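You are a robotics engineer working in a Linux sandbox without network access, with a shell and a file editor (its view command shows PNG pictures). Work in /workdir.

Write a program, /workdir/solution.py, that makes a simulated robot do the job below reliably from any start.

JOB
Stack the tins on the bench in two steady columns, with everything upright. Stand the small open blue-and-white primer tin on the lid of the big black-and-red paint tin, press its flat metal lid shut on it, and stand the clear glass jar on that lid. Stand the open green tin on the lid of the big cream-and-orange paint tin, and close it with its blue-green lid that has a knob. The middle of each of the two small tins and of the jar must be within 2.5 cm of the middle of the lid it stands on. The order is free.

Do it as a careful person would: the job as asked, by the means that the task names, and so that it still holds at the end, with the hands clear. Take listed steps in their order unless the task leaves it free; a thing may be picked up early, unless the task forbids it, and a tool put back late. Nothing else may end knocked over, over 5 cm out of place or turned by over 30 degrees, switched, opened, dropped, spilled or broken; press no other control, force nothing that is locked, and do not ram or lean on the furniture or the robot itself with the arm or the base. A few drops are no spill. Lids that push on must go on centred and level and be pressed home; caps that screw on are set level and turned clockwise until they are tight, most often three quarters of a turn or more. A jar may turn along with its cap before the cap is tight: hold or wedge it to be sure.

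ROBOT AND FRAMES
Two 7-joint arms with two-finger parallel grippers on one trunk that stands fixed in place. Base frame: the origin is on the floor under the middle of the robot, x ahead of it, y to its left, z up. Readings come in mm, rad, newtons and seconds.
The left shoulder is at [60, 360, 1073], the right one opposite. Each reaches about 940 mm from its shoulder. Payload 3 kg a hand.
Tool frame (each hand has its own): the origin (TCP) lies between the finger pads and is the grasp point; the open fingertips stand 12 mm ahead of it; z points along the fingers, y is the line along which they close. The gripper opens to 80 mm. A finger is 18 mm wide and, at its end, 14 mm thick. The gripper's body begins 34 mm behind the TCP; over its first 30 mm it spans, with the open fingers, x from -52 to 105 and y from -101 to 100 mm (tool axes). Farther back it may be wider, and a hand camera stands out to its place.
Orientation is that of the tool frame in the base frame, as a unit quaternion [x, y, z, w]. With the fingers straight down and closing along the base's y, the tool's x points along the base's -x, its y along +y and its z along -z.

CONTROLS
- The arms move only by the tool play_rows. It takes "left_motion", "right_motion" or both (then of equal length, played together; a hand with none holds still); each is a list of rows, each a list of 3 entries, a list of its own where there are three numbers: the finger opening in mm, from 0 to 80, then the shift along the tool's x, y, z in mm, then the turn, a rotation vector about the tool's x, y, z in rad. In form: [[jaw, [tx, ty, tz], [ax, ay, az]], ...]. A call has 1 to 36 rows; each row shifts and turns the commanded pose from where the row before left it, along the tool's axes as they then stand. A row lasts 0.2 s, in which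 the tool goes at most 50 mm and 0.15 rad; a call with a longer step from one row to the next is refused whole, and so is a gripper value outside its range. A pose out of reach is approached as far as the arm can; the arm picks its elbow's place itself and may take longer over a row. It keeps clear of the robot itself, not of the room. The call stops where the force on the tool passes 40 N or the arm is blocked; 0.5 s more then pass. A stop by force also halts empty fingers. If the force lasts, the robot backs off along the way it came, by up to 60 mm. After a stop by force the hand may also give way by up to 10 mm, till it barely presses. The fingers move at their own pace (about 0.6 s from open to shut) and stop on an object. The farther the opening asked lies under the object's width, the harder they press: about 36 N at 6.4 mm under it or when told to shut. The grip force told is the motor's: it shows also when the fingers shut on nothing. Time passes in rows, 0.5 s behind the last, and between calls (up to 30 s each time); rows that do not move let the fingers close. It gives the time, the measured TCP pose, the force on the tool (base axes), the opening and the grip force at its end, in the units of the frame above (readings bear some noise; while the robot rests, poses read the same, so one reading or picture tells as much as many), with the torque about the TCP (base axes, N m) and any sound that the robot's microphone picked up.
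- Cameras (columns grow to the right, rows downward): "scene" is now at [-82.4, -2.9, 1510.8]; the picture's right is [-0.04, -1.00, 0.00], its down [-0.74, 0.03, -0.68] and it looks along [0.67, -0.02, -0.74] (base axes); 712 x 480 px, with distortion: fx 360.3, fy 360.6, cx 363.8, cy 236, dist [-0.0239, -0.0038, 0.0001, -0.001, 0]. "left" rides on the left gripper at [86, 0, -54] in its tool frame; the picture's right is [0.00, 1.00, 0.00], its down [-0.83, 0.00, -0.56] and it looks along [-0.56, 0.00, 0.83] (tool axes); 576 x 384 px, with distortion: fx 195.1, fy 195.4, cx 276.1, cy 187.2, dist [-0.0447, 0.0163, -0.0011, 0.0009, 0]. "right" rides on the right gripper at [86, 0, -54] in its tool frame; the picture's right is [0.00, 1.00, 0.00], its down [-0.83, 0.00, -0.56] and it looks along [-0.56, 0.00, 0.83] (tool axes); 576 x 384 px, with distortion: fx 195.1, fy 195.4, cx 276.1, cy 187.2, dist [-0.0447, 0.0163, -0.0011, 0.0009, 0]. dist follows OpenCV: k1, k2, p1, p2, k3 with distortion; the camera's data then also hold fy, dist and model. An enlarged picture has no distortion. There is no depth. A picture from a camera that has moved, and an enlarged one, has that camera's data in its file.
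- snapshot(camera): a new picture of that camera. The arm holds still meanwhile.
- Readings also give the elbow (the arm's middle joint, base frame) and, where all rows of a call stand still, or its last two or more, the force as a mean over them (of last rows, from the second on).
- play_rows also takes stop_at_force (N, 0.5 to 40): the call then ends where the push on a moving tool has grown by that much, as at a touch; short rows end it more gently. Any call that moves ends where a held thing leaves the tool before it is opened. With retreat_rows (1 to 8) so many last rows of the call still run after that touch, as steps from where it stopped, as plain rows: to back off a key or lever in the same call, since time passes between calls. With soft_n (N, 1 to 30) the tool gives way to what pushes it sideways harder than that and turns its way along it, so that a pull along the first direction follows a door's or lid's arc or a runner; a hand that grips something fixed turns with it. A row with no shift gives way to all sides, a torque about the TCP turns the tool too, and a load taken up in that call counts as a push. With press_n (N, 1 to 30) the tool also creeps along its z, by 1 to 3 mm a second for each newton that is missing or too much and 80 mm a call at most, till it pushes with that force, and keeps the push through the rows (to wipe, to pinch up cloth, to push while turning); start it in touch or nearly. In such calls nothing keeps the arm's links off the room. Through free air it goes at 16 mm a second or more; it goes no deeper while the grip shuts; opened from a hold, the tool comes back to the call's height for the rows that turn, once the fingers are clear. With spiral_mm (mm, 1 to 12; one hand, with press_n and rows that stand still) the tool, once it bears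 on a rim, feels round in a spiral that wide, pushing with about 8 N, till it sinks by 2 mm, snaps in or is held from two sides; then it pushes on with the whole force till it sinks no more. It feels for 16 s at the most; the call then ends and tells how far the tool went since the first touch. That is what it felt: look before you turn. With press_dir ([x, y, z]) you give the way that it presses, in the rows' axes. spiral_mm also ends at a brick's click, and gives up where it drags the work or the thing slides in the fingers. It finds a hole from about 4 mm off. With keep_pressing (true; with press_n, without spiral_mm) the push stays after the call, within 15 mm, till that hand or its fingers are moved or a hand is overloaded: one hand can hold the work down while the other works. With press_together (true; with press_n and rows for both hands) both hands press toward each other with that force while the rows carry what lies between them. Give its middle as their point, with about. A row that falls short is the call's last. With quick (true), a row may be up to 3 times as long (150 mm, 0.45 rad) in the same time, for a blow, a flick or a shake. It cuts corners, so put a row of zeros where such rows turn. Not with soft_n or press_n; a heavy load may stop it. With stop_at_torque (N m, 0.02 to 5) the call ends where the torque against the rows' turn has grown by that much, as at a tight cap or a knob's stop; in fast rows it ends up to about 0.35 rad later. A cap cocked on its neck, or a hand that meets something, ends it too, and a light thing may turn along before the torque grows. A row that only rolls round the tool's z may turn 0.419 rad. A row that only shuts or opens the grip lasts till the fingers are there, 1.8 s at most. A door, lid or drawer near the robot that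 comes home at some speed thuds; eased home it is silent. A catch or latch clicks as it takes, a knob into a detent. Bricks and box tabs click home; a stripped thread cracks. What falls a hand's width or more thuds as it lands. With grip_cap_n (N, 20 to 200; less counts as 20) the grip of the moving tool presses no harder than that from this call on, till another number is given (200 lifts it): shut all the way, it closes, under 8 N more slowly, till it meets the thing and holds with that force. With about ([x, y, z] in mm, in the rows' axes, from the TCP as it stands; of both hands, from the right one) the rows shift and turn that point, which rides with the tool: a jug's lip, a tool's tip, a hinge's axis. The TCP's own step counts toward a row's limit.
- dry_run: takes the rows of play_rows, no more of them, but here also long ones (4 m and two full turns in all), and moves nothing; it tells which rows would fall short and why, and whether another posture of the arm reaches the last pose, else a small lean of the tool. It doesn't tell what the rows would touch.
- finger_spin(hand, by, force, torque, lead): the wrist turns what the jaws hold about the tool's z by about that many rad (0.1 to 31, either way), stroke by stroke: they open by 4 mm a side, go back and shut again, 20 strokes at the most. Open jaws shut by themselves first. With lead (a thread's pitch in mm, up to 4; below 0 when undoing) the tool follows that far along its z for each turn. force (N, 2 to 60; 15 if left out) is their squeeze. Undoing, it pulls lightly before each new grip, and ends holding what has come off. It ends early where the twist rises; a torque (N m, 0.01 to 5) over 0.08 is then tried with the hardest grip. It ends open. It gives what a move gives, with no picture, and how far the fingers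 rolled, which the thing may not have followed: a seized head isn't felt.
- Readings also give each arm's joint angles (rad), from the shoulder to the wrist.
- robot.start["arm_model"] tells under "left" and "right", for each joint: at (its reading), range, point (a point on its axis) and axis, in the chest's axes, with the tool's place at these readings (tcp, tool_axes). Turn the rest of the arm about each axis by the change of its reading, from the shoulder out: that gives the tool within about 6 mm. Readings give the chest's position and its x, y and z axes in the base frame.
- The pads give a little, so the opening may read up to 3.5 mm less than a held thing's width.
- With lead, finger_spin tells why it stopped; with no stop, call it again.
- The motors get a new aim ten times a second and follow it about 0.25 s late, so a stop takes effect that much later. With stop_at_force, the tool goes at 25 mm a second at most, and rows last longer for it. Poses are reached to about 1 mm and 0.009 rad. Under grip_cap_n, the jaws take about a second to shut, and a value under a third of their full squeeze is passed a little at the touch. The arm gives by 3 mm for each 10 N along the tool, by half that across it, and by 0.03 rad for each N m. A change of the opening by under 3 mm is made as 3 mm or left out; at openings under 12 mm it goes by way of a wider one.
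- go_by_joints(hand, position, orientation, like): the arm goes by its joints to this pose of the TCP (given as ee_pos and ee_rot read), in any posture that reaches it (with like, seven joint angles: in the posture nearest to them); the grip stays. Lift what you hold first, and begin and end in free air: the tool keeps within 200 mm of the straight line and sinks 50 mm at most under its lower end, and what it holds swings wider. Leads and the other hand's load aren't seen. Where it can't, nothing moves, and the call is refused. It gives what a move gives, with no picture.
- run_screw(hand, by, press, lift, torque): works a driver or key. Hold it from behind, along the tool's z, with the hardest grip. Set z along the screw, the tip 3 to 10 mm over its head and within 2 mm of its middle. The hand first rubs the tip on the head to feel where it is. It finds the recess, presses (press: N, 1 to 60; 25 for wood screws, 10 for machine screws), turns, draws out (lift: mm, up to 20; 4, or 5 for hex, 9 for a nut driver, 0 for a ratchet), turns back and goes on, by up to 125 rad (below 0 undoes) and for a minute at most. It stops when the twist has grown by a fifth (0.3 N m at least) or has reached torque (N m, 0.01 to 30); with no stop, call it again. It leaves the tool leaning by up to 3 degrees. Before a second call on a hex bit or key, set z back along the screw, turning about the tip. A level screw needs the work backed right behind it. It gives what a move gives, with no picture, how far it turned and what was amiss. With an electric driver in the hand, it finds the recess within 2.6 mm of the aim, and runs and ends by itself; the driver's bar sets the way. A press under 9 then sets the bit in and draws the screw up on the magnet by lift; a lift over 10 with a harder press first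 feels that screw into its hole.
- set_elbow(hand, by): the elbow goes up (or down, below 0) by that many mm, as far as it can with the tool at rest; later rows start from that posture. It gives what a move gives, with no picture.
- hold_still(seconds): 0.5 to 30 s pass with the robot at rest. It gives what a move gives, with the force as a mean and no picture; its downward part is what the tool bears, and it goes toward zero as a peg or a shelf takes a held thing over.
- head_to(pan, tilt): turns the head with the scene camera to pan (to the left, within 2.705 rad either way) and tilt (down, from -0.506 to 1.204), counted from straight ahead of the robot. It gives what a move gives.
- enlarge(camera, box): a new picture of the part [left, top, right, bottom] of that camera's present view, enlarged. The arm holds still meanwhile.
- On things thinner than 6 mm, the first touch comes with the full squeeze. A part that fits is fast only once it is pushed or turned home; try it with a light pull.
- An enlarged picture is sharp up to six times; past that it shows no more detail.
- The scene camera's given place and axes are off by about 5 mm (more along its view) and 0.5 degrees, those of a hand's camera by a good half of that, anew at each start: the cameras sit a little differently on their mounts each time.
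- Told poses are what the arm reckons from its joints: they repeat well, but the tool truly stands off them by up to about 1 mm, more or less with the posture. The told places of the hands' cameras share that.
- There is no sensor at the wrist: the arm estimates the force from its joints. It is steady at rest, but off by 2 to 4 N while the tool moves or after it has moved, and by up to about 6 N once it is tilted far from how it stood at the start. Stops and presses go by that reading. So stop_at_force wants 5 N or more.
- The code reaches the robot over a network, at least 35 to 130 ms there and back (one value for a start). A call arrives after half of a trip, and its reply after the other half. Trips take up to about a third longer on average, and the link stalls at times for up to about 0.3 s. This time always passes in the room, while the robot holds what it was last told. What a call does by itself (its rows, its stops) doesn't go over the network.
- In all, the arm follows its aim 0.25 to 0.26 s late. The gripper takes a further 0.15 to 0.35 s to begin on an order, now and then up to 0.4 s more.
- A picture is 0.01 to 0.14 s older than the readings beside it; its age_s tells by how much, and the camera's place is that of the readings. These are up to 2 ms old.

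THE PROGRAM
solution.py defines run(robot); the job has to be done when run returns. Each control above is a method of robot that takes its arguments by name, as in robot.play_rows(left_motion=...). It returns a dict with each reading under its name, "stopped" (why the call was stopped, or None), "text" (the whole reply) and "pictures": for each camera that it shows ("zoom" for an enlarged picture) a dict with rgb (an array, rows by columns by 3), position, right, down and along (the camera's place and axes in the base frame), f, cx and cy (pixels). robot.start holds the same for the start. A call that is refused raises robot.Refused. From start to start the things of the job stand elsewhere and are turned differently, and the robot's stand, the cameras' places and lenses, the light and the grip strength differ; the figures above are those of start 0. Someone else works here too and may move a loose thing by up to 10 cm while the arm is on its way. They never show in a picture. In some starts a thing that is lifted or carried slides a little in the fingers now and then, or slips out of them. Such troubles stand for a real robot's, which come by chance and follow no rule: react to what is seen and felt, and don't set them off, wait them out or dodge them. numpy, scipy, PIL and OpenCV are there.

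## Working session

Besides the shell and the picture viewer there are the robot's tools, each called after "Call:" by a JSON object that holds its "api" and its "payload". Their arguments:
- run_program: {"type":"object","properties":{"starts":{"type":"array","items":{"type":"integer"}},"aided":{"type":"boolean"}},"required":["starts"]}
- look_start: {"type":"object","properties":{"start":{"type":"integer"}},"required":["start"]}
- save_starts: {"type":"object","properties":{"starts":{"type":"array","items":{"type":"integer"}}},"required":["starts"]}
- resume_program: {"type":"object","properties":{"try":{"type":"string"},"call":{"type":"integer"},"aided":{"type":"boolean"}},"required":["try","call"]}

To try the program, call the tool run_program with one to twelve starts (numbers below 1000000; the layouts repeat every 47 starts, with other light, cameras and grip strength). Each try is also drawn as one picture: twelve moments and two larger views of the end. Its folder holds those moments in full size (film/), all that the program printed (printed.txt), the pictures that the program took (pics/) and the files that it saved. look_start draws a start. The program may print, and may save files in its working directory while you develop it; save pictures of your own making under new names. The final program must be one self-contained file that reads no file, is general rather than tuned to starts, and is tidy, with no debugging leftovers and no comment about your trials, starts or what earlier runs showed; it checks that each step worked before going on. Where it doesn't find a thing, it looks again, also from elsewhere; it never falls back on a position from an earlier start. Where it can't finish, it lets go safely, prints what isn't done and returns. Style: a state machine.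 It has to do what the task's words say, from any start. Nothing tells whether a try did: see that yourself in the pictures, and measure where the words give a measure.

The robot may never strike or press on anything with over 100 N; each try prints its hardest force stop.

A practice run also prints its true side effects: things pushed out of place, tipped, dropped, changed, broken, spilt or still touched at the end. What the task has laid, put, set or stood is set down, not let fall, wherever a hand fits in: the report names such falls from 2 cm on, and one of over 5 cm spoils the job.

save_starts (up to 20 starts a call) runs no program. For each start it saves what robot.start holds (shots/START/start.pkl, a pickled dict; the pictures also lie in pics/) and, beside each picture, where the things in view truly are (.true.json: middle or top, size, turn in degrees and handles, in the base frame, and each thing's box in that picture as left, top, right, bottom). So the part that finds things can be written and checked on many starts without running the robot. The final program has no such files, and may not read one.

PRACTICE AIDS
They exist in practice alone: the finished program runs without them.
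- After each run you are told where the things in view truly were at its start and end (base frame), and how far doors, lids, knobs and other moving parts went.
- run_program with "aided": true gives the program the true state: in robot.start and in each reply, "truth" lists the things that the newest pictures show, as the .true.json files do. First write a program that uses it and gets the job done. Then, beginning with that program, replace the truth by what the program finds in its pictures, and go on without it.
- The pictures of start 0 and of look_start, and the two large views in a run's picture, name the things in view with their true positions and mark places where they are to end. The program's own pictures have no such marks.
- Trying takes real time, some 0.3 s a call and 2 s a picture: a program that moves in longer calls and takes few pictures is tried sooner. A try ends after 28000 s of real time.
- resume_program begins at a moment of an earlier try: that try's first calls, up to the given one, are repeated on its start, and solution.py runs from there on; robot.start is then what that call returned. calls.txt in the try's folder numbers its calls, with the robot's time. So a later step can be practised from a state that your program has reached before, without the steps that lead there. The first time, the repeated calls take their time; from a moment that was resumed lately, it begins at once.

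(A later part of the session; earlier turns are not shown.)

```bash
        k1, k2, p1, p2, k3 = self.distortion
        r2 = np.minimum(x * x + y * y, 3.6)
        gain = 1 + r2 * (k1 + r2 * (k2 + r2 * k3)) + 2 * (p1 * y + p2 * x)
        return np.stack([x * gain + p2 * r2, y * gain + p1 * r2], -1) * self.focal + self.centre

    def covers(self, pixels):
        return ((pixels > 1) & (pixels < self.size - 2)).all(-1)

    def pitch(self, point):
        """The size of a pixel at that point."""
        return max((point - self.eye) @ self.axes[2], 20) / self.focal[0]

    def shows(self, points, owner=None):
        """Which of the points are in the picture and behind no body other than their owner."""
        shown = self.covers(self.project(points))
        rays = points - self.eye
        length = (flat(rays) ** 2).sum(-1) + 1e-9
        for name, foot in self.bodies.items():
            if name != owner:
                shape, offset = SHAPES[name], flat(foot - self.eye)
                nearest = rays @ offset / length
                half = np.sqrt(np.maximum(nearest ** 2 - (offset @ offset - shape.radius ** 2) / length, 0))
                shares = np.clip([nearest - half, nearest + half], 0, 0.97)
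                heights = self.eye[2] - foot[2] + shares * rays[..., 2]
                shown &= ~((shares[1] > shares[0]) & (heights.max(0) > 0) & (heights.min(0) < shape.wall))
        return shown

    def line_fit(self, points, tangents, glass=False):
        """How well the picture's edges follow the tangents at the points: 0 by chance, 1 at best."""
        if glass not in self.fields:
            self.fields[glass] = edge_field(self.tone, glass)
        pixels = self.project(points)
        along = self.project(points + tangents) - pixels
        found = cv2.remap(self.fields[glass], pixels.astype("f"), None, cv2.INTER_LINEAR)
        return (found * harmonics(np.arctan2(along[..., 0], -along[..., 1]))).sum(-1)

    def ring_fit(self, shape, grid):
        """How well the shape's circles fit with its foot at each place of a level grid."""
        step = grid[0, 1, 0] - grid[0, 0, 0]
        blur = 0.4 * step / self.pitch(grid.mean((0, 1)) + shape.height * UP)
        tone = cv2.GaussianBlur(self.tone, (0, 0), blur) if blur > 0.5 else self.tone
        scores, plane, field = np.zeros(grid.shape[:2], "f"), -np.inf, None
        for radius, height in shape.rings:
            if abs(height - plane) > step:
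                pixels, plane = self.project(grid + height * UP).astype("f"), height
                seen = self.covers(pixels)
                if not seen.any():
                    break
                plan = cv2.remap(tone, pixels, None, cv2.INTER_LINEAR, borderMode=cv2.BORDER_REPLICATE)
                field = edge_field(plan, shape.glass, seen)
            scores += ring_scores(field, radius / step)
        return scores / len(shape.rings)

    def fit(self, name, foot, span, least_shown=0.7):
        """Shift the thing's outline to where it fits best; gives the score and the foot."""
        shape = SHAPES[name]
        points, tangents, weights = outline(shape, foot, self.eye)
        weights = weights * self.shows(foot + points, name)
        weights /= max(weights.sum(), least_shown)
        for reach in (span, 0.3 * span):
            feet = square_grid(foot, reach, reach / 4).reshape(-1, 3)
            scores = self.line_fit(feet[:, None] + points, tangents, shape.glass) @ weights
            foot = feet[scores.argmax()]
        return float(scores.max()), foot

    def find(self, name, near, span):
        """The places within the span that look like the thing, as (score, foot), best first."""
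        shape = SHAPES[name]
        step = float(np.clip(self.pitch(near + shape.height * UP), 0.7, 3.0))
        grid = square_grid(near, span + shape.radius, step)
        scores = self.ring_fit(shape, grid) * (np.linalg.norm(grid - near, axis=-1) < span)
        fits = [self.fit(name, foot, 2.2 * step) for foot in peaks(scores, grid, 4, int(10 / step))]
        return sorted(fits, key=lambda fit: -fit[0])

    def label(self, name, foot):
        """The red, green and blue of the thing's near side, unrolled; rows run upward."""
        shape = SHAPES[name]
        angles = np.radians(heading(self.eye - foot)) + np.linspace(-1.25, 1.25, 60)
        side = np.array([arc(shape.radius, share * shape.wall, angles)[0]
                         for share in np.linspace(0.04, 0.94, 40)])
        colours = cv2.remap(self.rgb, self.project(foot + side).astype("f"), None, cv2.INTER_LINEAR)
        return np.moveaxis(colours + 4.0, -1, 0)


def red_band(label):
    """How much redder a label is at its top than near its foot."""
    redness = label[0] / label[1]
    return np.percentile(redness[33:39].mean(0), 92) / np.percentile(redness[3:12].mean(0), 92)


def greenness(label):
    return np.median((label[1] / np.sqrt(label[0] * label[2]))[15:])


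LOOKALIKES = (("black", "cream", red_band), ("green", "primer", greenness))


def likely_places(views, name, grid):
    """The few places of the grid where the views together best suggest the thing."""
    slack = int(round(16 / (grid[0, 1, 0] - grid[0, 0, 0]))) | 1
    total = sum(ndimage.maximum_filter(np.maximum(view.ring_fit(SHAPES[name], grid), 0), slack) ** 2
                for view in views)
    return peaks(cv2.GaussianBlur(np.sqrt(total), (0, 0), slack / 3), grid, 10, 3 * slack)


def find_edge(view, lid):
    """The bench's front edge: the first long straight line on the robot's side of the flat lid."""
    def line_scores(angle, offsets):
        along = direction(angle + 90)
        points = (lid - offsets[:, None, None] * direction(angle)
                  + np.linspace(-220, 220, 110)[:, None] * along)
        covered = view.covers(view.project(points)).sum(1)
        return view.line_fit(points, along).sum(1) / np.maximum(covered, 60)

    angles, offsets = np.arange(-70, 70, 0.5), np.arange(4.0, 220.0)
    scores = np.array([line_scores(angle, offsets) for angle in angles])
    strong = np.flatnonzero(scores.max(0) > max(0.5, 0.8 * scores.max()))
    if not len(strong):
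        return None
    scores[:, strong[0] + 4:] = 0
    row, column = np.unravel_index(scores.argmax(), scores.shape)
    return Edge(lid - offsets[column] * direction(angles[row]), angles[row])


EOF
cat > src/c_arm.py <<'EOF'
# ------------------------------------------------------------------------- the robot

class Link:
    """Calls the robot and keeps its latest readings and what it has heard."""

    def __init__(self, robot):
        self.robot = robot
        self.readings = dict(robot.start)
        self.snaps = 0

    def call(self, control, **arguments):
        try:
            reply = getattr(self.robot, control)(**arguments)
        except self.robot.Refused as refusal:
            raise Trouble(f"{control} was refused: {refusal}") from refusal
        self.readings.update(reply)
        self.snaps += any(line.startswith("heard") and "snap" in line
                          for line in reply["text"].splitlines())
        return reply


class Load(NamedTuple):
    name: str
    foot: np.ndarray     # in the tool's axes
    taken_at: Pose


class Arm:
    MOST_ROWS = 36
    EMPTY_WIDTH = 1.0

    def __init__(self, link, side):
        self.link, self.side = link, side
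        self.outward = 1 if side == "left" else -1
        start = link.readings
        self.shoulder = np.add(start["arm_model"][side]["point"][0], start["chest position"])
        self.home_posture = list(start[f"{side}_joint angles"])
        aside = 30 * self.outward
        self.rest = Pose(self.shoulder + 350 * direction(aside) + 180 * UP, leaning(aside, 0))
        self.jaw = 80.0
        self.is_level = False
        self.load = None

    @property
    def pose(self):
        readings = self.link.readings
        return Pose(np.array(readings[f"{self.side}_ee_pos"], float),
                    Rotation.from_quat(readings[f"{self.side}_ee_rot"]).as_matrix())

    @property
    def width(self):
        return self.link.readings[f"{self.side}_width"]

    def bearing(self, point):
        return heading(point - self.shoulder)

    def strain(self, pose):
        """A cost that grows as the wrist gets too far from the shoulder or too near to it."""
        reach = pose.to_tool(self.shoulder) + [0, 0, 207]
        stretch = np.hypot(np.hypot(reach[0], reach[1]) - 88, reach[2])
        return (max(0.0, stretch - 640, 300 - stretch) / 14) ** 2

    def points(self, pose):
        """Points that cover the hand, and the foot of what it holds, at that pose."""
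        points = pose.to_base(HAND_POINTS)
        if self.load is None:
            return points
        rim = arc(SHAPES[self.load.name].radius, 0, np.linspace(0, 2 * np.pi, 16))[0]
        return np.vstack([points, pose.to_base(self.load.foot) + rim])

    def rows(self, poses):
        """The rows that lead from the present pose through the given ones."""
        poses = [self.pose, *poses]
        return [[self.jaw, here.to_tool(there.pos).tolist(), here.turn_to(there).tolist()]
                for here, there in zip(poses, poses[1:])]

    def reaches(self, *poses):
        reply = self.link.call("dry_run", **{f"{self.side}_motion": self.rows(poses)})
        return "fall short" not in reply["text"]

    def play(self, poses, **options):
        """Go through the poses, a row for each; gives the reason if the robot stopped early."""
        reply = self.link.call("play_rows", **{f"{self.side}_motion": self.rows(poses)}, **options)
        if self.load and (self.width < self.EMPTY_WIDTH or "left the tool" in str(reply["stopped"])):
            title, self.load = SHAPES[self.load.name].title, None
            raise Trouble(f"the {title} left the fingers")
        return reply["stopped"]

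    def move(self, *goals):
        """Go straight from goal to goal through free air, starting and stopping gently."""
        stride, swing = (13.0, 0.06) if self.load else (28.0, 0.09)
        for goal in goals:
            start = self.pose
            length = max(np.linalg.norm(goal.pos - start.pos) / stride,
                         np.linalg.norm(start.turn_to(goal)) / swing)
            legs = int(length / (self.MOST_ROWS - 3)) + 1
            times = np.linspace(0, 1, int(length / legs) + 3)[1:]
            for stop in start.toward(goal, np.arange(1, legs + 1) / legs):
                stopped = self.play(self.pose.toward(stop, times * times * (3 - 2 * times)))
                if stopped:
                    raise Trouble(f"the {self.side} arm stopped: {stopped}")

    def feel(self, goal, force=9.0, stride=5.0):
        """Go slowly toward the goal; tells whether a touch ended the move."""
        start = self.pose
        count = max(np.linalg.norm(goal.pos - start.pos) / stride,
                    np.linalg.norm(start.turn_to(goal)) / 0.1)
        shares = np.linspace(0, 1, min(int(count) + 1, self.MOST_ROWS) + 1)[1:]
        return bool(self.play(start.toward(goal, shares), stop_at_force=force))

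    def creep(self, goal):
        """Go slowly to a goal where nothing should be in the way."""
        if self.feel(goal):
            raise Trouble(f"the {self.side} hand met something")

    def press(self, force, poses, **options):
        """Push down with that force while going through the poses."""
        self.play(poses, press_n=force, press_dir=(-UP @ self.pose.rot).tolist(), **options)

    def set_jaw(self, width):
        self.jaw = float(width)
        self.play([self.pose] * 3)

    def swing_to(self, goal, posture):
        """Go by the joints, into the posture nearest to the given one."""
        reply = self.link.call("go_by_joints", hand=self.side, position=goal.pos.tolist(),
                               orientation=Rotation.from_matrix(goal.rot).as_quat().tolist(),
                               like=list(posture))
        if reply["stopped"]:
            raise Trouble(f"the {self.side} arm stopped: {reply['stopped']}")


class Sighting(NamedTuple):
    name: str
    view: View
    point: np.ndarray    # the middle of the thing's first ring


class Eyes:
    """Takes pictures and enters what they show in the world."""

    def __init__(self, link, arms, world):
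        self.link, self.arms, self.world = link, arms, world
        pictures = link.readings["pictures"]
        self.offsets = {camera: np.zeros(6) for camera in pictures}
        self.latest = {}
        self.sightings = []
        self.first_views = [self.keep(camera, picture) for camera, picture in pictures.items()]

    def carrier(self, camera):
        return self.arms[camera].pose if camera in self.arms else Pose(np.zeros(3), np.eye(3))

    def view(self, camera, picture):
        held = {arm.load.name: arm.pose.to_base(arm.load.foot) for arm in self.arms.values() if arm.load}
        return View(camera, picture, self.offsets[camera], {**self.world.feet, **held})

    def keep(self, camera, picture):
        view = self.view(camera, picture)
        self.latest[camera] = view, self.carrier(camera)
        return view

    def whole(self, camera):
        return self.keep(camera, self.link.call("snapshot", camera=camera)["pictures"][camera])

    def enlarged(self, camera, foot, radius, height):
        """A view that is filled by an upright cylinder."""
        rims = [arc(radius, z, np.linspace(0, 2 * np.pi, 24))[0] for z in (0, height)]
        view, then = self.latest[camera]
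        pixels = view.project(then.to_base(self.carrier(camera).to_tool(foot + np.vstack(rims))))
        low, high = np.clip([pixels.min(0), pixels.max(0)], 0, view.size)
        size = view.size * max(((high - low) / view.size).max(), 0.2)
        if size[0] > 0.9 * view.size[0]:
            return self.whole(camera)
        corner = np.clip((low + high - size) / 2, 0, view.size - size)
        box = [int(value) for value in (*corner, *(corner + size))]
        return self.view(camera, self.link.call("enlarge", camera=camera, box=box)["pictures"]["zoom"])

    def match(self, view, name, near, span):
        """Where the view shows the thing within the span, if it does."""
        shape = SHAPES[name]
        for score, foot in view.find(name, near, span):
            if score > (0.37 if shape.glass else 0.5) and self.world.is_vacant(name, foot):
                self.sightings.append(Sighting(name, view, foot + shape.rings[0][1] * UP))
                return foot
        return None

    def sight(self, camera, name, near, span):
        """Look closely for the thing near a place; tells whether it is there."""
        shape = SHAPES[name]
        foot = self.match(self.enlarged(camera, near, shape.radius + span, shape.height), name, near, span)
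        if foot is not None:
            self.world.feet[name] = foot
        return foot is not None

    def glance(self, camera):
        """Follow up the things on the bench that are in the camera's view."""
        view = self.whole(camera)
        for name, old in list(self.world.feet.items()):
            top = self.world.top(name)
            steep = view.eye[2] - top[2] > 0.35 * apart(view.eye, top)
            if steep and not self.world.is_up(name) and view.shows(top[None], name)[0]:
                foot = self.match(view, name, old, 30)
                if foot is None and not SHAPES[name].glass:
                    foot = self.match(view, name, old, 125)
                if foot is not None and apart(foot, old) > 8:
                    self.world.feet[name] = foot
        return view

    def sort_lookalikes(self):
        """Tell the tins of like shape apart by their colours, and swap those that are mixed up."""
        feet = self.world.feet
        for first, second, trait in LOOKALIKES:
            views = {seen.name: seen.view for seen in self.sightings}
            if all(name in feet and name in views and not self.world.is_up(name) for name in (first, second)):
                one, other = (trait(views[name].label(name, feet[name])) for name in (first, second))
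                if one < other:
                    feet[first], feet[second] = feet[second], feet[first]
                    self.sightings = [seen for seen in self.sightings if seen.name not in (first, second)]
                    for name, view in ((first, views[second]), (second, views[first])):
                        self.sight(view.camera, name, feet[name], 40)

    def calibrate(self):
        """Work out how the cameras sit on their mounts, such that all sightings agree."""
        cameras, names = list(self.offsets), sorted({seen.name for seen in self.sightings})

        def unpack(values):
            offsets, places = np.split(values, [6 * len(cameras)])
            return (dict(zip(cameras, offsets.reshape(-1, 6) * spreads)),
                    dict(zip(names, places.reshape(-1, 2))))

        def misfit(values):
            offsets, places = unpack(values)
            errors = [values[:6 * len(cameras)]]
            for name, view, point in self.sightings:
                eye, axes = remount(*view.told, offsets[view.camera])
                ray = view.axes @ (point - view.eye) @ axes
                doubt = 0.3 + (0.4 * view.pitch(point) + 0.2) * (ray @ ray) / ray[2] ** 2
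                error = ((eye + ray * (point[2] - eye[2]) / ray[2])[:2] - places[name]) / doubt
                errors.append(error / (1 + error @ error / 4) ** 0.35)
            return np.concatenate(errors)

        spreads = np.outer([1 if camera in self.arms else 2 for camera in cameras], [2.5] * 3 + [0.004] * 3)
        guess = np.concatenate([np.zeros(spreads.size), *(self.world.feet[name][:2] for name in names)])
        self.offsets, places = unpack(least_squares(misfit, guess, max_nfev=30).x)
        for name, place in places.items():
            self.world.feet[name] = np.append(place, self.world.feet[name][2])


EOF
cat > src/d_job.py <<'EOF'
# -------------------------------------------------------------------------- handling

class Grip(NamedTuple):
    """A way to hold a thing from above: by which arm, how tilted, and where from its foot."""
    arm: Arm
    tilt: float
    aside: float
    height: float

    def pose(self, foot, angle):
        rot = leaning(angle, self.tilt)
        return Pose(foot + self.aside * rot[:, 1] + self.height * UP, rot)


def crowding(gap, wanted=25.0):
    """A cost that grows as a gap gets narrower than wanted."""
    return 40 * max(0.0, 1 - gap / wanted) ** 2


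def by_cost(options):
    """The second parts of (cost, choice) pairs, cheapest first."""
    return [choice for _, choice in sorted(options, key=lambda option: option[0])]


class Worker:
    """The skills that the steps of the job are made of."""

    HOVER_HEIGHT = BENCH_HEIGHT + 205     # keeps the hand above whatever stands on the bench
    APPROACH = 35.0                       # things are brought in so far above their seat
    LEVEL_POSTURE = np.array([-0.9, 0.3, 0.2, 2.7, 1.8, 1.4, -1.4])
    MIRROR = np.array([-1, 1, -1, 1, -1, 1, -1])

    def __init__(self, robot):
        self.link, self.world = Link(robot), World()
        self.arms = {side: Arm(self.link, side) for side in ("left", "right")}
        self.eyes = Eyes(self.link, self.arms, self.world)

    # Moving about

    def travel(self, arm, goal):
        """Go to the goal over the things, once the other arm is out of the way."""
        for other in self.arms.values():
            if other is not arm and goal is not arm.rest:
                self.park(other)
        start = arm.pose
        for height in min(start.pos[2], goal.pos[2]) + np.arange(0, 520, 10):
            way = start.no_lower_than(height), goal.no_lower_than(height)
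            swept = [arm.points(pose) for pose in way[0].toward(way[1], np.linspace(0, 1, 20))]
            if self.world.clearance(np.vstack(swept)) > 28:
                break
        stops = [*way, goal]
        stops = [pose for pose, last in zip(stops, [start, *stops])
                 if not (np.allclose(pose.pos, last.pos) and np.allclose(pose.rot, last.rot))]
        if not arm.reaches(*stops):
            raise Trouble(f"the {arm.side} arm can't get to {goal.pos.round()}")
        arm.move(*stops)

    def park(self, arm):
        if arm.is_level:
            arm.swing_to(arm.rest, arm.home_posture)
            arm.is_level = False
        elif np.linalg.norm(arm.pose.pos - arm.rest.pos) > 20:
            self.travel(arm, arm.rest)

    def stance(self, grip, foot, skip=()):
        """The cost and the pose of the roomiest way to turn that grip round a foot."""
        options = []
        for turn in range(-80, 81, 20):
            pose = grip.pose(foot, grip.arm.bearing(foot) + turn)
            cost = (crowding(self.world.clearance(pose.to_base(HAND_POINTS), skip))
                    + grip.arm.strain(pose) / 2 + grip.arm.strain(pose.raised(60)) / 2
                    + (turn / 50) ** 2 + ((grip.tilt - 8) / 18) ** 2)
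            options.append((cost, pose))
        return min(options, key=lambda option: option[0])

    def best_stance(self, grips, foot, skip=()):
        """The best of the grips at that foot, and its pose."""
        stances = [(grip, *self.stance(grip, foot, skip)) for grip in grips]
        return by_cost((cost, (grip, pose)) for grip, cost, pose in stances)[0]

    # Looking

    def hover(self, top, arms=None):
        """Bring a hand's camera over a point; gives the arm."""
        height = max(110.0, self.HOVER_HEIGHT - top[2])
        options = []
        for arm, tilt in product(arms or self.arms.values(), (-10, 0, 10, 20, 30, 40)):
            back = 1.5 * tilt * direction(arm.bearing(top))
            cost, pose = self.stance(Grip(arm, tilt, 0, height), top - back)
            options.append((cost, (arm, pose)))
        arm, pose = by_cost(options)[0]
        self.travel(arm, pose)
        return arm

    def measure(self, arm, name):
        """Place the thing anew with the hand's camera; gives how far it is from where it was."""
        old = self.world.feet[name]
        if not any(self.eyes.sight(arm.side, name, old, span) for span in (28, 130)):
            del self.world.feet[name]
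            raise Trouble(f"the {SHAPES[name].title} isn't where it was")
        return apart(old, self.world.feet[name])

    def examine(self, name, arms=None):
        """Measure the thing from right above it; gives the arm."""
        for _ in range(3):
            arm = self.hover(self.world.top(name), arms)
            if self.measure(arm, name) < 25:
                break
        return arm

    def check_support(self, arm):
        """Tells whether what the held thing goes on is still in its place; else finds it."""
        name = SUPPORT[arm.load.name]
        old = self.world.feet[name]
        view = self.eyes.whole(arm.side)
        if view.fit(name, old, 4, least_shown=0.2)[0] > 0.35:
            return True
        foot = self.eyes.match(view, name, old, 130)
        if foot is not None:
            self.world.feet[name] = foot
        elif not self.eyes.sight("scene", name, old, 130):
            raise Trouble(f"the {SHAPES[name].title} isn't where it was")
        return apart(old, self.world.feet[name]) < 8

    # Taking and setting down from above

    def grips(self, name):
        """All ways to hold the thing: a tin or the jar by its wall, a lid by its knob."""
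        if name in WALL_RADIUS:
            asides, height = (WALL_RADIUS[name], -WALL_RADIUS[name]), SHAPES[name].height - WALL_GRIP_DEPTH
        else:
            asides, height = (0.0,), KNOB_GRIP_HEIGHT
        return [Grip(arm, tilt, aside, height)
                for arm, tilt, aside in product(self.arms.values(), (-15, 0, 10, 17, 24, 30), asides)]

    def choose_grip(self, name):
        """The best grip that reaches both the thing and its seat."""
        options = []
        for grip in self.grips(name):
            (cost, take), (more, put) = (self.stance(grip, foot, (name, SUPPORT[name])[:count])
                                         for foot, count in ((self.world.feet[name], 1),
                                                             (self.world.seat(name), 2)))
            options.append((cost + more, (grip, take, put)))
        for grip, take, put in by_cost(options)[:6]:
            above = put.raised(self.APPROACH + PLUG_DEPTH)
            for other in self.arms.values():
                if other is not grip.arm:
                    self.park(other)
            if grip.arm.reaches(take.raised(100), take, take.no_lower_than(above.pos[2]), above, put):
                return grip
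        raise Trouble(f"no arm can take the {SHAPES[name].title} to its place")

    def shut_on(self, arm, name, widths):
        """Shut the fingers, and make sure by their gap that they hold the thing."""
        arm.set_jaw(0)
        if not widths[0] < arm.width < widths[1]:
            raise Trouble(f"the fingers shut to {arm.width} mm, not on the {SHAPES[name].title}")
        arm.load = Load(name, arm.pose.to_tool(self.world.feet.pop(name)), arm.pose)

    def take(self, name, jaw, widths):
        """Grip the thing from above; gives the grip."""
        grip = self.choose_grip(name)
        self.examine(SUPPORT[name], [grip.arm])
        for _ in range(4):
            arm = grip.arm
            arm.jaw = jaw
            pose = self.stance(grip, self.world.feet[name], [name])[1]
            self.travel(arm, pose.raised(100).no_lower_than(self.HOVER_HEIGHT))
            planned = dict(self.world.feet)
            self.eyes.glance(arm.side)
            self.measure(arm, name)
            if all(apart(foot, planned[other]) < 20 for other, foot in self.world.feet.items()):
                pose = pose.shifted(self.world.feet[name] - planned[name])
                arm.creep(pose.raised(40))
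                arm.creep(pose)
                self.shut_on(arm, name, widths)
                return grip
            grip = self.choose_grip(name)
        raise Trouble(f"the {SHAPES[name].title} doesn't stay in one place")

    def bring(self, arm, pose_over):
        """Carry the held thing over its support; gives the pose at which they would touch."""
        support = SUPPORT[arm.load.name]
        arm.move(arm.pose.raised(25))
        for _ in range(3):
            pose = pose_over(self.world.top(support))
            self.travel(arm, pose.raised(self.APPROACH))
            if self.check_support(arm):
                return pose
        raise Trouble(f"the {SHAPES[support].title} doesn't stay in one place")

    def set_down(self, arm, pose, force=8.0, stride=2.0):
        """Lower the held thing until it is borne, which has to be at about that pose."""
        for _ in range(2):
            if arm.feel(pose.raised(-9), force, stride) and arm.pose.pos[2] < pose.pos[2] + 18:
                return
        raise Trouble(f"the {SHAPES[arm.load.name].title} isn't borne at the height of its seat")

    def let_go(self, arm, jaw, height):
        """Open the fingers on a thing that stands with its foot at that height."""
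        load, arm.load = arm.load, None
        self.world.feet[load.name] = flat(arm.pose.to_base(load.foot)) + height * UP
        arm.set_jaw(jaw)

    def stand(self, name):
        """Carry a tin or the jar by its wall and stand it on its support."""
        grip = self.take(name, jaw=38.0, widths=(1.5, 11.0))
        arm = grip.arm
        self.set_down(arm, self.bring(arm, lambda top: self.stance(grip, top, [SUPPORT[name]])[1]))
        self.let_go(arm, 32, self.world.seat(name)[2])
        arm.creep(arm.pose.raised(45))
        self.examine(name, [arm])
        if not self.world.is_seated(name):
            raise Trouble(f"the {SHAPES[name].title} stands off the middle")

    def cap(self):
        """Carry the knob lid to the green tin and push it in."""
        name = "knob lid"
        grip = self.take(name, jaw=50.0, widths=(14.0, 25.0))
        arm = grip.arm
        on_rim = self.bring(arm, lambda top: self.stance(grip, top, [SUPPORT[name]])[1])
        snaps = self.link.snaps
        arm.feel(on_rim.raised(12))
        arm.feel(on_rim.raised(3))
        arm.press(8, [arm.pose] * 14)
        if self.link.snaps == snaps:
            arm.press(20, [arm.pose] * 14, spiral_mm=6)
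        sunk = on_rim.pos[2] - arm.pose.pos[2]
        if self.link.snaps == snaps and sunk < PLUG_DEPTH - 3:
            raise Trouble("the lid with the knob doesn't go into the green tin")
        self.let_go(arm, 50, self.world.seat(name)[2])
        self.world.shut.add(name)
        arm.creep(arm.pose.raised(35))
        self.examine(name, [arm])

    # The flat lid

    def fingertips_on(self, point, arms, tilts, skip):
        """The arm and the pose that set the lowest edge of the fingertips on a point."""
        grip, pose = self.best_stance([Grip(arm, tilt, 0, 12) for arm, tilt in product(arms, tilts)],
                                      point, skip)
        return grip.arm, Pose(point - pose.rot @ [9 * np.sign(grip.tilt), 0, 12], pose.rot)

    def drag(self, arm, shift, tilts, force):
        """Slide the flat lid a little way under the fingertips, then measure it again."""
        name = "flat lid"
        start = self.world.top(name) - 0.25 * shift
        pose = self.fingertips_on(start, [arm], tilts, (name, SUPPORT[name]))[1]
        arm.jaw = 30.0
        arm.move(pose.no_lower_than(arm.pose.pos[2]))
        arm.creep(pose.raised(4))
        arm.press(force, [arm.pose] * 6)
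        shares = np.linspace(0, 1, int(np.linalg.norm(shift) / 4) + 3)
        arm.press(force, arm.pose.toward(arm.pose.shifted(shift), shares))
        arm.move(arm.pose.raised(85))
        self.world.feet[name] = self.world.feet[name] + 0.8 * shift
        self.measure(arm, name)

    def pinches(self, lid, edge):
        """(cost, (arm, swing, pose)) for the ways to pinch the flat lid where it juts over the edge."""
        name, options = "flat lid", []
        for arm, side, swing in product(self.arms.values(), (1, -1), range(25, 80, 5)):
            angle = arm.bearing(lid) + side * swing
            spoke = edge.angle + np.clip(angle - edge.angle, -25, 25)
            skew = np.radians(abs(angle - spoke))
            radius = SHAPES[name].radius - PINCH_DEPTH + 12 * np.cos(skew) + 9 * np.sin(skew)
            pose = Pose(lid - radius * direction(spoke) + 1.7 * UP, level(angle, side * UP))
            laid = self.laying_pose(arm, side, pose.to_tool(lid), self.world.seat(name))
            body = pose.to_base(HAND_POINTS[HAND_POINTS[:, 2] <= -34])
            drawn_back = pose.shifted(-30 * direction(angle))
            cost = (crowding(-edge.inset(body).max(), 15) + crowding(self.world.clearance(body, [name]))
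                    + crowding(trunk_clearance(drawn_back.to_base(HAND_POINTS), arm.shoulder))
                    + crowding(self.world.clearance(laid.to_base(HAND_POINTS), [SUPPORT[name]]))
                    + sum(map(arm.strain, (pose, pose.no_lower_than(arm.shoulder[2]), laid)))
                    + ((swing - 32) / 20) ** 2 + 4 * skew ** 2 + 3 * (side == arm.outward))
            options.append((cost, (arm, side, pose)))
        return options

    @staticmethod
    def laying_pose(arm, side, held_at, top):
        """The pose that lays the pinched lid on the tin's rim, the lower finger just outside it."""
        rot = level(arm.bearing(top) + side * 43, side * UP)
        to_lid = rot @ held_at
        return Pose(top - to_lid - (PINCH_DEPTH + 4) * direction(heading(to_lid)), rot)

    def slide_to_edge(self):
        """Drag the flat lid until it juts over the bench's front edge; gives that edge."""
        name = "flat lid"
        arm = self.examine(name)
        edge = find_edge(self.eyes.glance(arm.side), self.world.feet[name])
        if edge is None:
            arm = self.hover(self.world.feet[name] - 90 * direction(heading(self.world.feet[name])), [arm])
            edge = find_edge(self.eyes.whole(arm.side), self.world.feet[name])
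        if edge is None:
            raise Trouble("the bench's edge doesn't show")
        lid = self.world.feet[name]
        nearest = lid - (edge.inset(lid) - LID_INSET) * direction(edge.angle)
        spots = [nearest + along * direction(edge.angle + 90) for along in range(-120, 121, 40)]
        goal = min(spots, key=lambda spot: apart(spot, nearest) / 8
                   + min(cost for cost, _ in self.pinches(spot, edge)))
        for _ in range(9):
            lid = self.world.feet[name]
            if edge.inset(lid) < LID_INSET + 3 and apart(lid, goal) < 25:
                return edge
            self.drag(arm, (goal - lid) * min(1.0, 65 / apart(goal, lid)), (0,), 6)
        raise Trouble("the flat lid doesn't slide to the bench's edge")

    def pinch(self, edge):
        """Take the flat lid by the part that juts over the edge; gives the arm and its side."""
        name, tried = "flat lid", None
        for arm, side, pose in by_cost(self.pinches(self.world.feet[name], edge))[:6]:
            before = pose.shifted(-30 * pose.rot[:, 2])
            if (arm, side) != tried:
                tried = arm, side
                for each in self.arms.values():
                    self.park(each)
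                arm.is_level, arm.jaw = True, 30.0
                arm.swing_to(before.raised(130), self.LEVEL_POSTURE * (self.MIRROR if side == arm.outward else 1))
            laid = self.laying_pose(arm, side, pose.to_tool(self.world.feet[name]), self.world.seat(name))
            above = laid.raised(self.APPROACH + 25)
            if arm.reaches(before, pose, pose.no_lower_than(above.pos[2]), above, laid):
                arm.move(before.raised(130))
                arm.creep(before)
                arm.feel(pose, force=7)
                self.shut_on(arm, name, (1.0, 6.0))
                return arm, side
        raise Trouble("no arm can pinch the flat lid")

    def lay(self, edge):
        """Lay the flat lid on the primer tin, and push it flush with the tin's wall."""
        name, tin = "flat lid", "primer"
        arm, side = self.pinch(edge)
        pose = self.bring(arm, lambda top: self.laying_pose(arm, side, arm.load.foot, top))
        arm.feel(pose.raised(7))
        self.set_down(arm, pose, force=5, stride=1)
        self.let_go(arm, 24, self.world.seat(name)[2])
        arm.move(arm.pose.shifted(-50 * arm.pose.rot[:, 2]))

        rim, angle = self.world.top(tin), heading(self.world.top(tin) - self.world.feet[name])
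        angle = heading(arm.pose.rot[:, 2]) + np.clip(angle - heading(arm.pose.rot[:, 2]), -15, 15)
        arm.jaw = 64.0
        touching = np.sqrt(SHAPES[tin].radius ** 2 - (arm.jaw / 2) ** 2) + 12
        flush = Pose(rim - touching * direction(angle), level(angle, direction(angle - 90)))
        arm.move(flush.shifted(-60 * direction(angle)), flush.shifted(-30 * direction(angle)))
        arm.feel(flush.shifted(3 * direction(angle)), force=6, stride=2)
        self.world.feet[name] = rim
        arm.move(flush.shifted(-40 * direction(angle)), flush.shifted(-70 * direction(angle)).raised(130))
        self.park(arm)

    def press_shut(self):
        """Press the flat lid into the primer tin until it snaps."""
        name = "flat lid"
        arm = self.examine(name)
        snaps = self.link.snaps
        pose = self.fingertips_on(self.world.top(name), [arm], (0, 15, 25), (name, SUPPORT[name]))[1]
        arm.jaw = 0.0
        self.travel(arm, pose.raised(40))
        arm.feel(pose.raised(3))
        arm.press(28, [arm.pose] * 14)
        arm.move(pose.raised(40))
        if self.link.snaps == snaps:
            raise Trouble("the flat lid didn't snap shut")
        self.world.shut.add(name)

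    # After trouble

    def free_hand(self, arm):
        """Put back what the hand holds, open it and take it out of the way."""
        if arm.load:
            place = arm.load.taken_at
            height = place.to_base(arm.load.foot)[2]
            self.travel(arm, place.raised(self.APPROACH))
            arm.feel(place.raised(-5), stride=2)
            self.let_go(arm, arm.width + 25, height)
        elif arm.jaw == 0:
            arm.set_jaw(min(arm.width + 25, 80))
        if arm.is_level:
            arm.move(arm.pose.shifted(-30 * arm.pose.rot[:, 2]))
            arm.move(arm.pose.raised(130))
        self.park(arm)


def trunk_clearance(points, shoulder):
    """The least gap between the points and the robot's own deck and shoulder."""
    deck = np.max([points[:, 0] - 160, abs(points[:, 1]) - 500, points[:, 2] - 740], axis=0)
    return min(deck.min(), np.linalg.norm(flat(points - shoulder), axis=1).min() - 110)


# --------------------------------------------------------------------------- the job

class State(Enum):
    SURVEY = auto()
    CALIBRATE = auto()
    STAND_PRIMER = auto()
    SLIDE_FLAT_LID = auto()
    LAY_FLAT_LID = auto()
    PRESS_FLAT_LID = auto()
    STAND_GREEN = auto()
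    CAP_GREEN = auto()
    STAND_JAR = auto()
    RECOVER = auto()
    FINISH = auto()
    DONE = auto()


class Job:
    """The state machine: each state has a method of its name that gives the next state."""

    MOST_TRIES = 4
    SUBJECT = {State.STAND_PRIMER: "primer", State.SLIDE_FLAT_LID: "flat lid",
               State.LAY_FLAT_LID: "flat lid", State.PRESS_FLAT_LID: "flat lid",
               State.STAND_GREEN: "green", State.CAP_GREEN: "knob lid", State.STAND_JAR: "jar"}

    def __init__(self, robot):
        self.worker = Worker(robot)
        self.world, self.eyes, self.arms = self.worker.world, self.worker.eyes, self.worker.arms
        self.tries = Counter()
        self.in_doubt = None
        self.edge = None

    def run(self):
        state = State.SURVEY
        while state is not State.DONE:
            self.tries[state] += 1
            try:
                state = getattr(self, state.name.lower())()
            except Trouble as trouble:
                print(f"{state.name}: {trouble}")
                self.in_doubt = self.SUBJECT.get(state, self.in_doubt)
                state = State.RECOVER if self.tries[State.RECOVER] < 12 else State.FINISH

    def next_step(self):
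        """The first step that is still to be done and can be tried."""
        world = self.world
        due = {
            State.CALIBRATE: not self.tries[State.CALIBRATE],
            State.STAND_PRIMER: not world.is_seated("primer") and not world.is_up("flat lid"),
            State.SLIDE_FLAT_LID: world.is_seated("primer") and not world.is_up("flat lid"),
            State.PRESS_FLAT_LID: world.is_up("flat lid") and "flat lid" not in world.shut,
            State.STAND_GREEN: not world.is_seated("green") and not world.is_up("knob lid"),
            State.CAP_GREEN: world.is_seated("green") and "knob lid" not in world.shut,
            State.STAND_JAR: "flat lid" in world.shut and not world.is_seated("jar"),
        }
        for state, is_due in due.items():
            name = self.SUBJECT.get(state)
            at_hand = name is None or {name, SUPPORT[name]} <= set(world.feet)
            if is_due and at_hand and self.tries[state] < self.MOST_TRIES:
                return state
        return State.FINISH

    def outlooks(self):
        """Ever more ways to look over the bench: (camera for a closer look, views, grid)."""
        ahead = np.array([550.0, 0.0, BENCH_HEIGHT])
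        first = self.tries[State.SURVEY] == 1
        views = self.eyes.first_views if first else [self.eyes.whole("scene")]
        yield "scene", views, square_grid(ahead, 1000, 2.5)[:, 180:-180]

        middle = np.mean([flat(foot) for foot in self.world.feet.values()] or [flat(ahead)], axis=0)
        across = direction(heading(middle) + 90)
        spots = [middle + side * across + BENCH_HEIGHT * UP for side in (0, -280, 280, -560, 560)]
        for spot in spots[:3]:
            yield "scene", [self.eyes.enlarged("scene", spot, 260, 110)], square_grid(spot, 320, 1.1)
        for spot in spots:
            arm = self.worker.hover(spot - 60 * direction(heading(middle)) + 190 * UP)
            yield arm.side, [self.eyes.whole(arm.side)], square_grid(spot, 320, 1.2)

    def survey(self):
        """Find the things that have no known place, looking from elsewhere as long as one is missing."""
        feet = self.world.feet
        self.eyes.sightings.clear()
        for camera, views, grid in self.outlooks():
            is_fine = apart(grid[0, 0], grid[0, 1]) < 2
            for name, shape in SHAPES.items():
                if name not in feet and (is_fine or not shape.glass):
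                    places = [place for place in likely_places(views, name, grid)
                              if self.world.is_vacant(name, place)]
                    any(self.eyes.sight(camera, name, place, 35) for place in places[:3])
            if set(SHAPES) - set(feet) <= {"timer"}:
                break
        self.eyes.sort_lookalikes()
        return self.next_step()

    def calibrate(self):
        """Let each hand's camera see one thing from several sides, then reconcile all cameras."""
        for arm in self.arms.values():
            near = [name for name in ("flat lid", "primer", "green", "knob lid")
                    if name in self.world.feet and 330 < apart(self.world.feet[name], arm.shoulder) < 720]
            if near:
                name = near[0]
                for turn, tilt, back, rise in ((0, 15, 70, 0), (-80, 0, 0, 0), (0, -10, 0, 40), (80, 0, 0, 0)):
                    top = self.world.top(name)
                    angle = arm.bearing(top) + turn
                    pose = Pose(top + 130 * UP - back * direction(angle), leaning(angle, tilt))
                    self.worker.travel(arm, pose.no_lower_than(Worker.HOVER_HEIGHT).raised(rise))
                    self.eyes.glance(arm.side)
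        self.eyes.calibrate()
        return self.next_step()

    def stand_primer(self):
        self.worker.stand("primer")
        return self.next_step()

    def slide_flat_lid(self):
        self.edge = self.worker.slide_to_edge()
        return State.LAY_FLAT_LID

    def lay_flat_lid(self):
        self.worker.lay(self.edge)
        return self.next_step()

    def press_flat_lid(self):
        self.worker.press_shut()
        return self.next_step()

    def stand_green(self):
        self.worker.stand("green")
        return self.next_step()

    def cap_green(self):
        self.worker.cap()
        return self.next_step()

    def stand_jar(self):
        self.worker.stand("jar")
        return self.next_step()

    def recover(self):
        """Free the hands, then look whether the thing in doubt has ended on its support."""
        for arm in self.arms.values():
            self.worker.free_hand(arm)
        name, self.in_doubt = self.in_doubt, None
        if name:
            self.world.feet.pop(name, None)
            if SUPPORT[name] in self.world.feet:
                seat = self.world.seat(name)
                arm = self.worker.hover(seat + SHAPES[name].height * UP)
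                self.eyes.sight(arm.side, name, seat, 60)
                self.worker.park(arm)
        return State.SURVEY

    def finish(self):
        """Take the hands clear and say what isn't done."""
        for arm in self.arms.values():
            try:
                self.worker.free_hand(arm)
            except Trouble as trouble:
                print(f"FINISH: {trouble}")
        for name, support in SUPPORT.items():
            if not self.world.is_seated(name):
                print(f"Not done: the {SHAPES[name].title} isn't in place on the {SHAPES[support].title}.")
            elif name.endswith("lid") and name not in self.world.shut:
                print(f"Not done: the {SHAPES[name].title} isn't pressed shut.")
        return State.DONE


def run(robot):
    Job(robot).run()
EOF
cat > dev.py <<'EOF'


# ======================= dev only =======================
import pickle, time, traceback
np.set_printoptions(precision=1, suppress=True, linewidth=200)
TRUTH = {}
DATA = []
def log(*a):
    with open('log.txt', 'a') as f: print(*a, file=f)
def _truth(things):
    big = []
    for t in things or []:
        if 'size' not in t: continue
        n = t['name']; k = {'primer tin': 'primer', 'brush jar': 'jar', 'spacer tin': 'green', 'setting timer': 'timer'}.get(n)
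        if n == 'lid':
            if sorted(t['size'])[1] > 135 and 'handles' not in t:
                if not any(apart(np.array(b['centre']), np.array(t['centre'])) < 20 for b in big): big.append(t)
            else: k = 'knob lid' if 'handles' in t else 'flat lid'
        if k: _set(k, t)
    if 'black' not in TRUTH and len(big) == 2:
        big.sort(key=lambda t: -t['centre'][1]); TRUTH['black'], TRUTH['cream'] = big
    elif 'black' in TRUTH:
        for t in big: _set(min(('black', 'cream'), key=lambda k: apart(np.array(TRUTH[k]['centre']), np.array(t['centre']))), t)
def _set(k, t):
    if k in TRUTH and (np.linalg.norm(np.subtract(t['centre'], TRUTH[k]['centre'])) > 1.5 or abs(t['tilt'] - TRUTH[k]['tilt']) > 1):
        log('        TRUE', k, TRUTH[k]['centre'], '->', t['centre'], 'tilt', t['tilt'], t['foot_top_z'])
    TRUTH[k] = t
def _err(name, foot):
    return (foot[:2] - TRUTH[name]['centre'][:2]) if name in TRUTH else None
_N = [0]
_call = Link.call
def call(self, control, **a):
    r = _call(self, control, **a); _N[0] += 1
    h = a.get('hand') or ('left' if 'left_motion' in a else 'right' if 'right_motion' in a else None)
    extra = [l for l in r['text'].split('\n') if l.startswith('heard')]
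    if control == 'dry_run':
        if 'every row' not in r['text']: log('    #%d dry' % _N[0], r['text'][:200])
    elif h:
        opts = {k: v for k, v in a.items() if k in ('stop_at_force', 'press_n', 'spiral_mm')}
        log('    #%d %.1f' % (_N[0], r['time_s']), h[0], control[:4], len(a.get(h + '_motion', [])), opts or '', r[h + '_ee_pos'], 'F', r[h + '_force'], 'T', r[h + '_ft_torque'], 'w', r[h + '_width'], r[h + '_grasp_force'], 'q', np.array(r[h + '_joint angles']), (r['stopped'] or '')[:90], *extra)
    _truth(r.get('truth'))
    return r
Link.call = call
_view = Eyes.view
def view(self, camera, picture):
    v = _view(self, camera, picture); v.idx = len(DATA)
    p = dict(picture); p['rgb'] = None
    DATA.append(dict(n=_N[0], camera=camera, pic=p, offset=self.offsets[camera], bodies=v.bodies, truth=dict(TRUTH), pose=tuple(self.carrier(camera)), by=[f.name for f in traceback.extract_stack()[-9:-1]], finds=[]))
    return v
Eyes.view = view
_find = View.find
def find(self, name, near, span):
    r = _find(self, name, near, span); DATA[self.idx]['finds'].append((name, near, span))
    by = [f.name for f in traceback.extract_stack()[-4:-1]]
    log('      #%d find' % _N[0], by[1], self.camera, name, span, 'pitch %.2f' % self.pitch(near), ' '.join('%.2f' % s for s, _ in r), r[0][1] if r else None, 'err', _err(name, r[0][1]) if r else None)
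    return r
View.find = find
_fit = View.fit
def fit(self, name, foot, span, **k):
    r = _fit(self, name, foot, span, **k)
    if k: log('      #%d fit' % _N[0], name, '%.2f' % r[0], r[1] - foot, 'err', _err(name, r[1]))
    return r
View.fit = fit
_edge = find_edge
def find_edge(view, lid):
    e = _edge(view, lid); log('      EDGE', e, e and e.inset(lid)); return e
def _wrap(name):
    f = getattr(Job, name)
    def g(self):
        log('STATE', name, '#%d' % _N[0], 't=%.0f' % self.worker.link.readings['time_s'], 'cpu %.0f' % time.process_time())
        try: r = f(self)
        except Trouble as t:
            log('TROUBLE', name, t); raise
        log('  world', ' '.join('%s%s' % (k, _err(k, v) if k in TRUTH else v) for k, v in self.world.feet.items()))
        if name == 'calibrate': log('  offsets', {k: np.r_[v[:3], v[3:] * 1000] for k, v in self.eyes.offsets.items()})
        return r
    setattr(Job, name, g)
for _s in State:
    if _s is not State.DONE: _wrap(_s.name.lower())
_choose = Worker.choose_grip
def choose(self, name):
    g = _choose(self, name); log('  GRIP', name, g.arm.side, g[1:]); return g
Worker.choose_grip = choose
_run = run
def run(robot):
    _truth(robot.start.get('truth'))
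    try: _run(robot)
    except Exception:
        log(traceback.format_exc()); raise
    finally: pickle.dump(DATA, open('data.pkl', 'wb'))
EOF
cat > build.sh <<'EOF'
#!/bin/bash
cd /workdir; cat src/a_*.py src/b_*.py src/c_*.py src/d_*.py > prog.py
if [ "$1" = final ]; then cp prog.py solution.py; else cat prog.py dev.py $1 > solution.py; fi
python -c "import solution"
EOF
chmod +x build.sh; ./build.sh; wc -l prog.py
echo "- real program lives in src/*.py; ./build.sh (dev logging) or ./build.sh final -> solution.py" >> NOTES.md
```

```text
1216 prog.py
```

Call:
{"api": "run_program", "payload": {"starts": [0], "aided": true}}

```text
start 0: the program ran to its end; ended at 395 s after 253 calls; force stops 0; side effects: none; picture: runs/012_start0/film.png
truly, at the start (base frame, mm): primer tin middle [801.0, 228.0, 820.0], turned 87.0 degrees; lid middle [810.0, 50.0, 921.0], turned -90.0 degrees; lid middle [650.0, 350.0, 764.0], turned -90.0 degrees; brush jar middle [618.0, -151.0, 817.0], turned -96.0 degrees; spacer tin middle [643.0, -308.0, 829.0], turned 33.0 degrees; lid middle [812.0, -176.0, 921.0], turned -2.0 degrees; lid middle [670.0, -450.0, 784.0], turned -90.0 degrees; dial middle [630.0, 110.0, 810.0], turned to 0.0 degrees (shut 0.0, open 355.0); setting timer middle [630.0, 110.0, 779.0], turned -90.0 degrees
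truly, at the end (base frame, mm): primer tin middle [809.0, 50.0, 981.0], turned 91.0 degrees; lid middle [810.0, 50.0, 921.0], turned -90.0 degrees; lid middle [809.0, 50.0, 1042.0], turned -114.0 degrees; brush jar middle [811.0, 48.0, 1098.0], turned -102.0 degrees; spacer tin middle [818.0, -179.0, 990.0], turned 19.0 degrees; lid middle [812.0, -176.0, 921.0], turned -2.0 degrees; lid middle [818.0, -179.0, 1065.0], turned -72.0 degrees
truly, parts that move: dial turns from 0 (shut) to 355 (open) degrees: 0 at the start, 0 to 0 on the way, 0 at the end; fixings drawer slides from 0 (shut) to 330 (open) mm: 0 at the start, 0 to 0 on the way, 0 at the end; safety drawer slides from 0 (shut) to 330 (open) mm: 0 at the start, 0 to 0 on the way, 0 at the end
STAND_JAR: the glass jar isn't where it was
Not done: the glass jar isn't in place on the flat metal lid.
```

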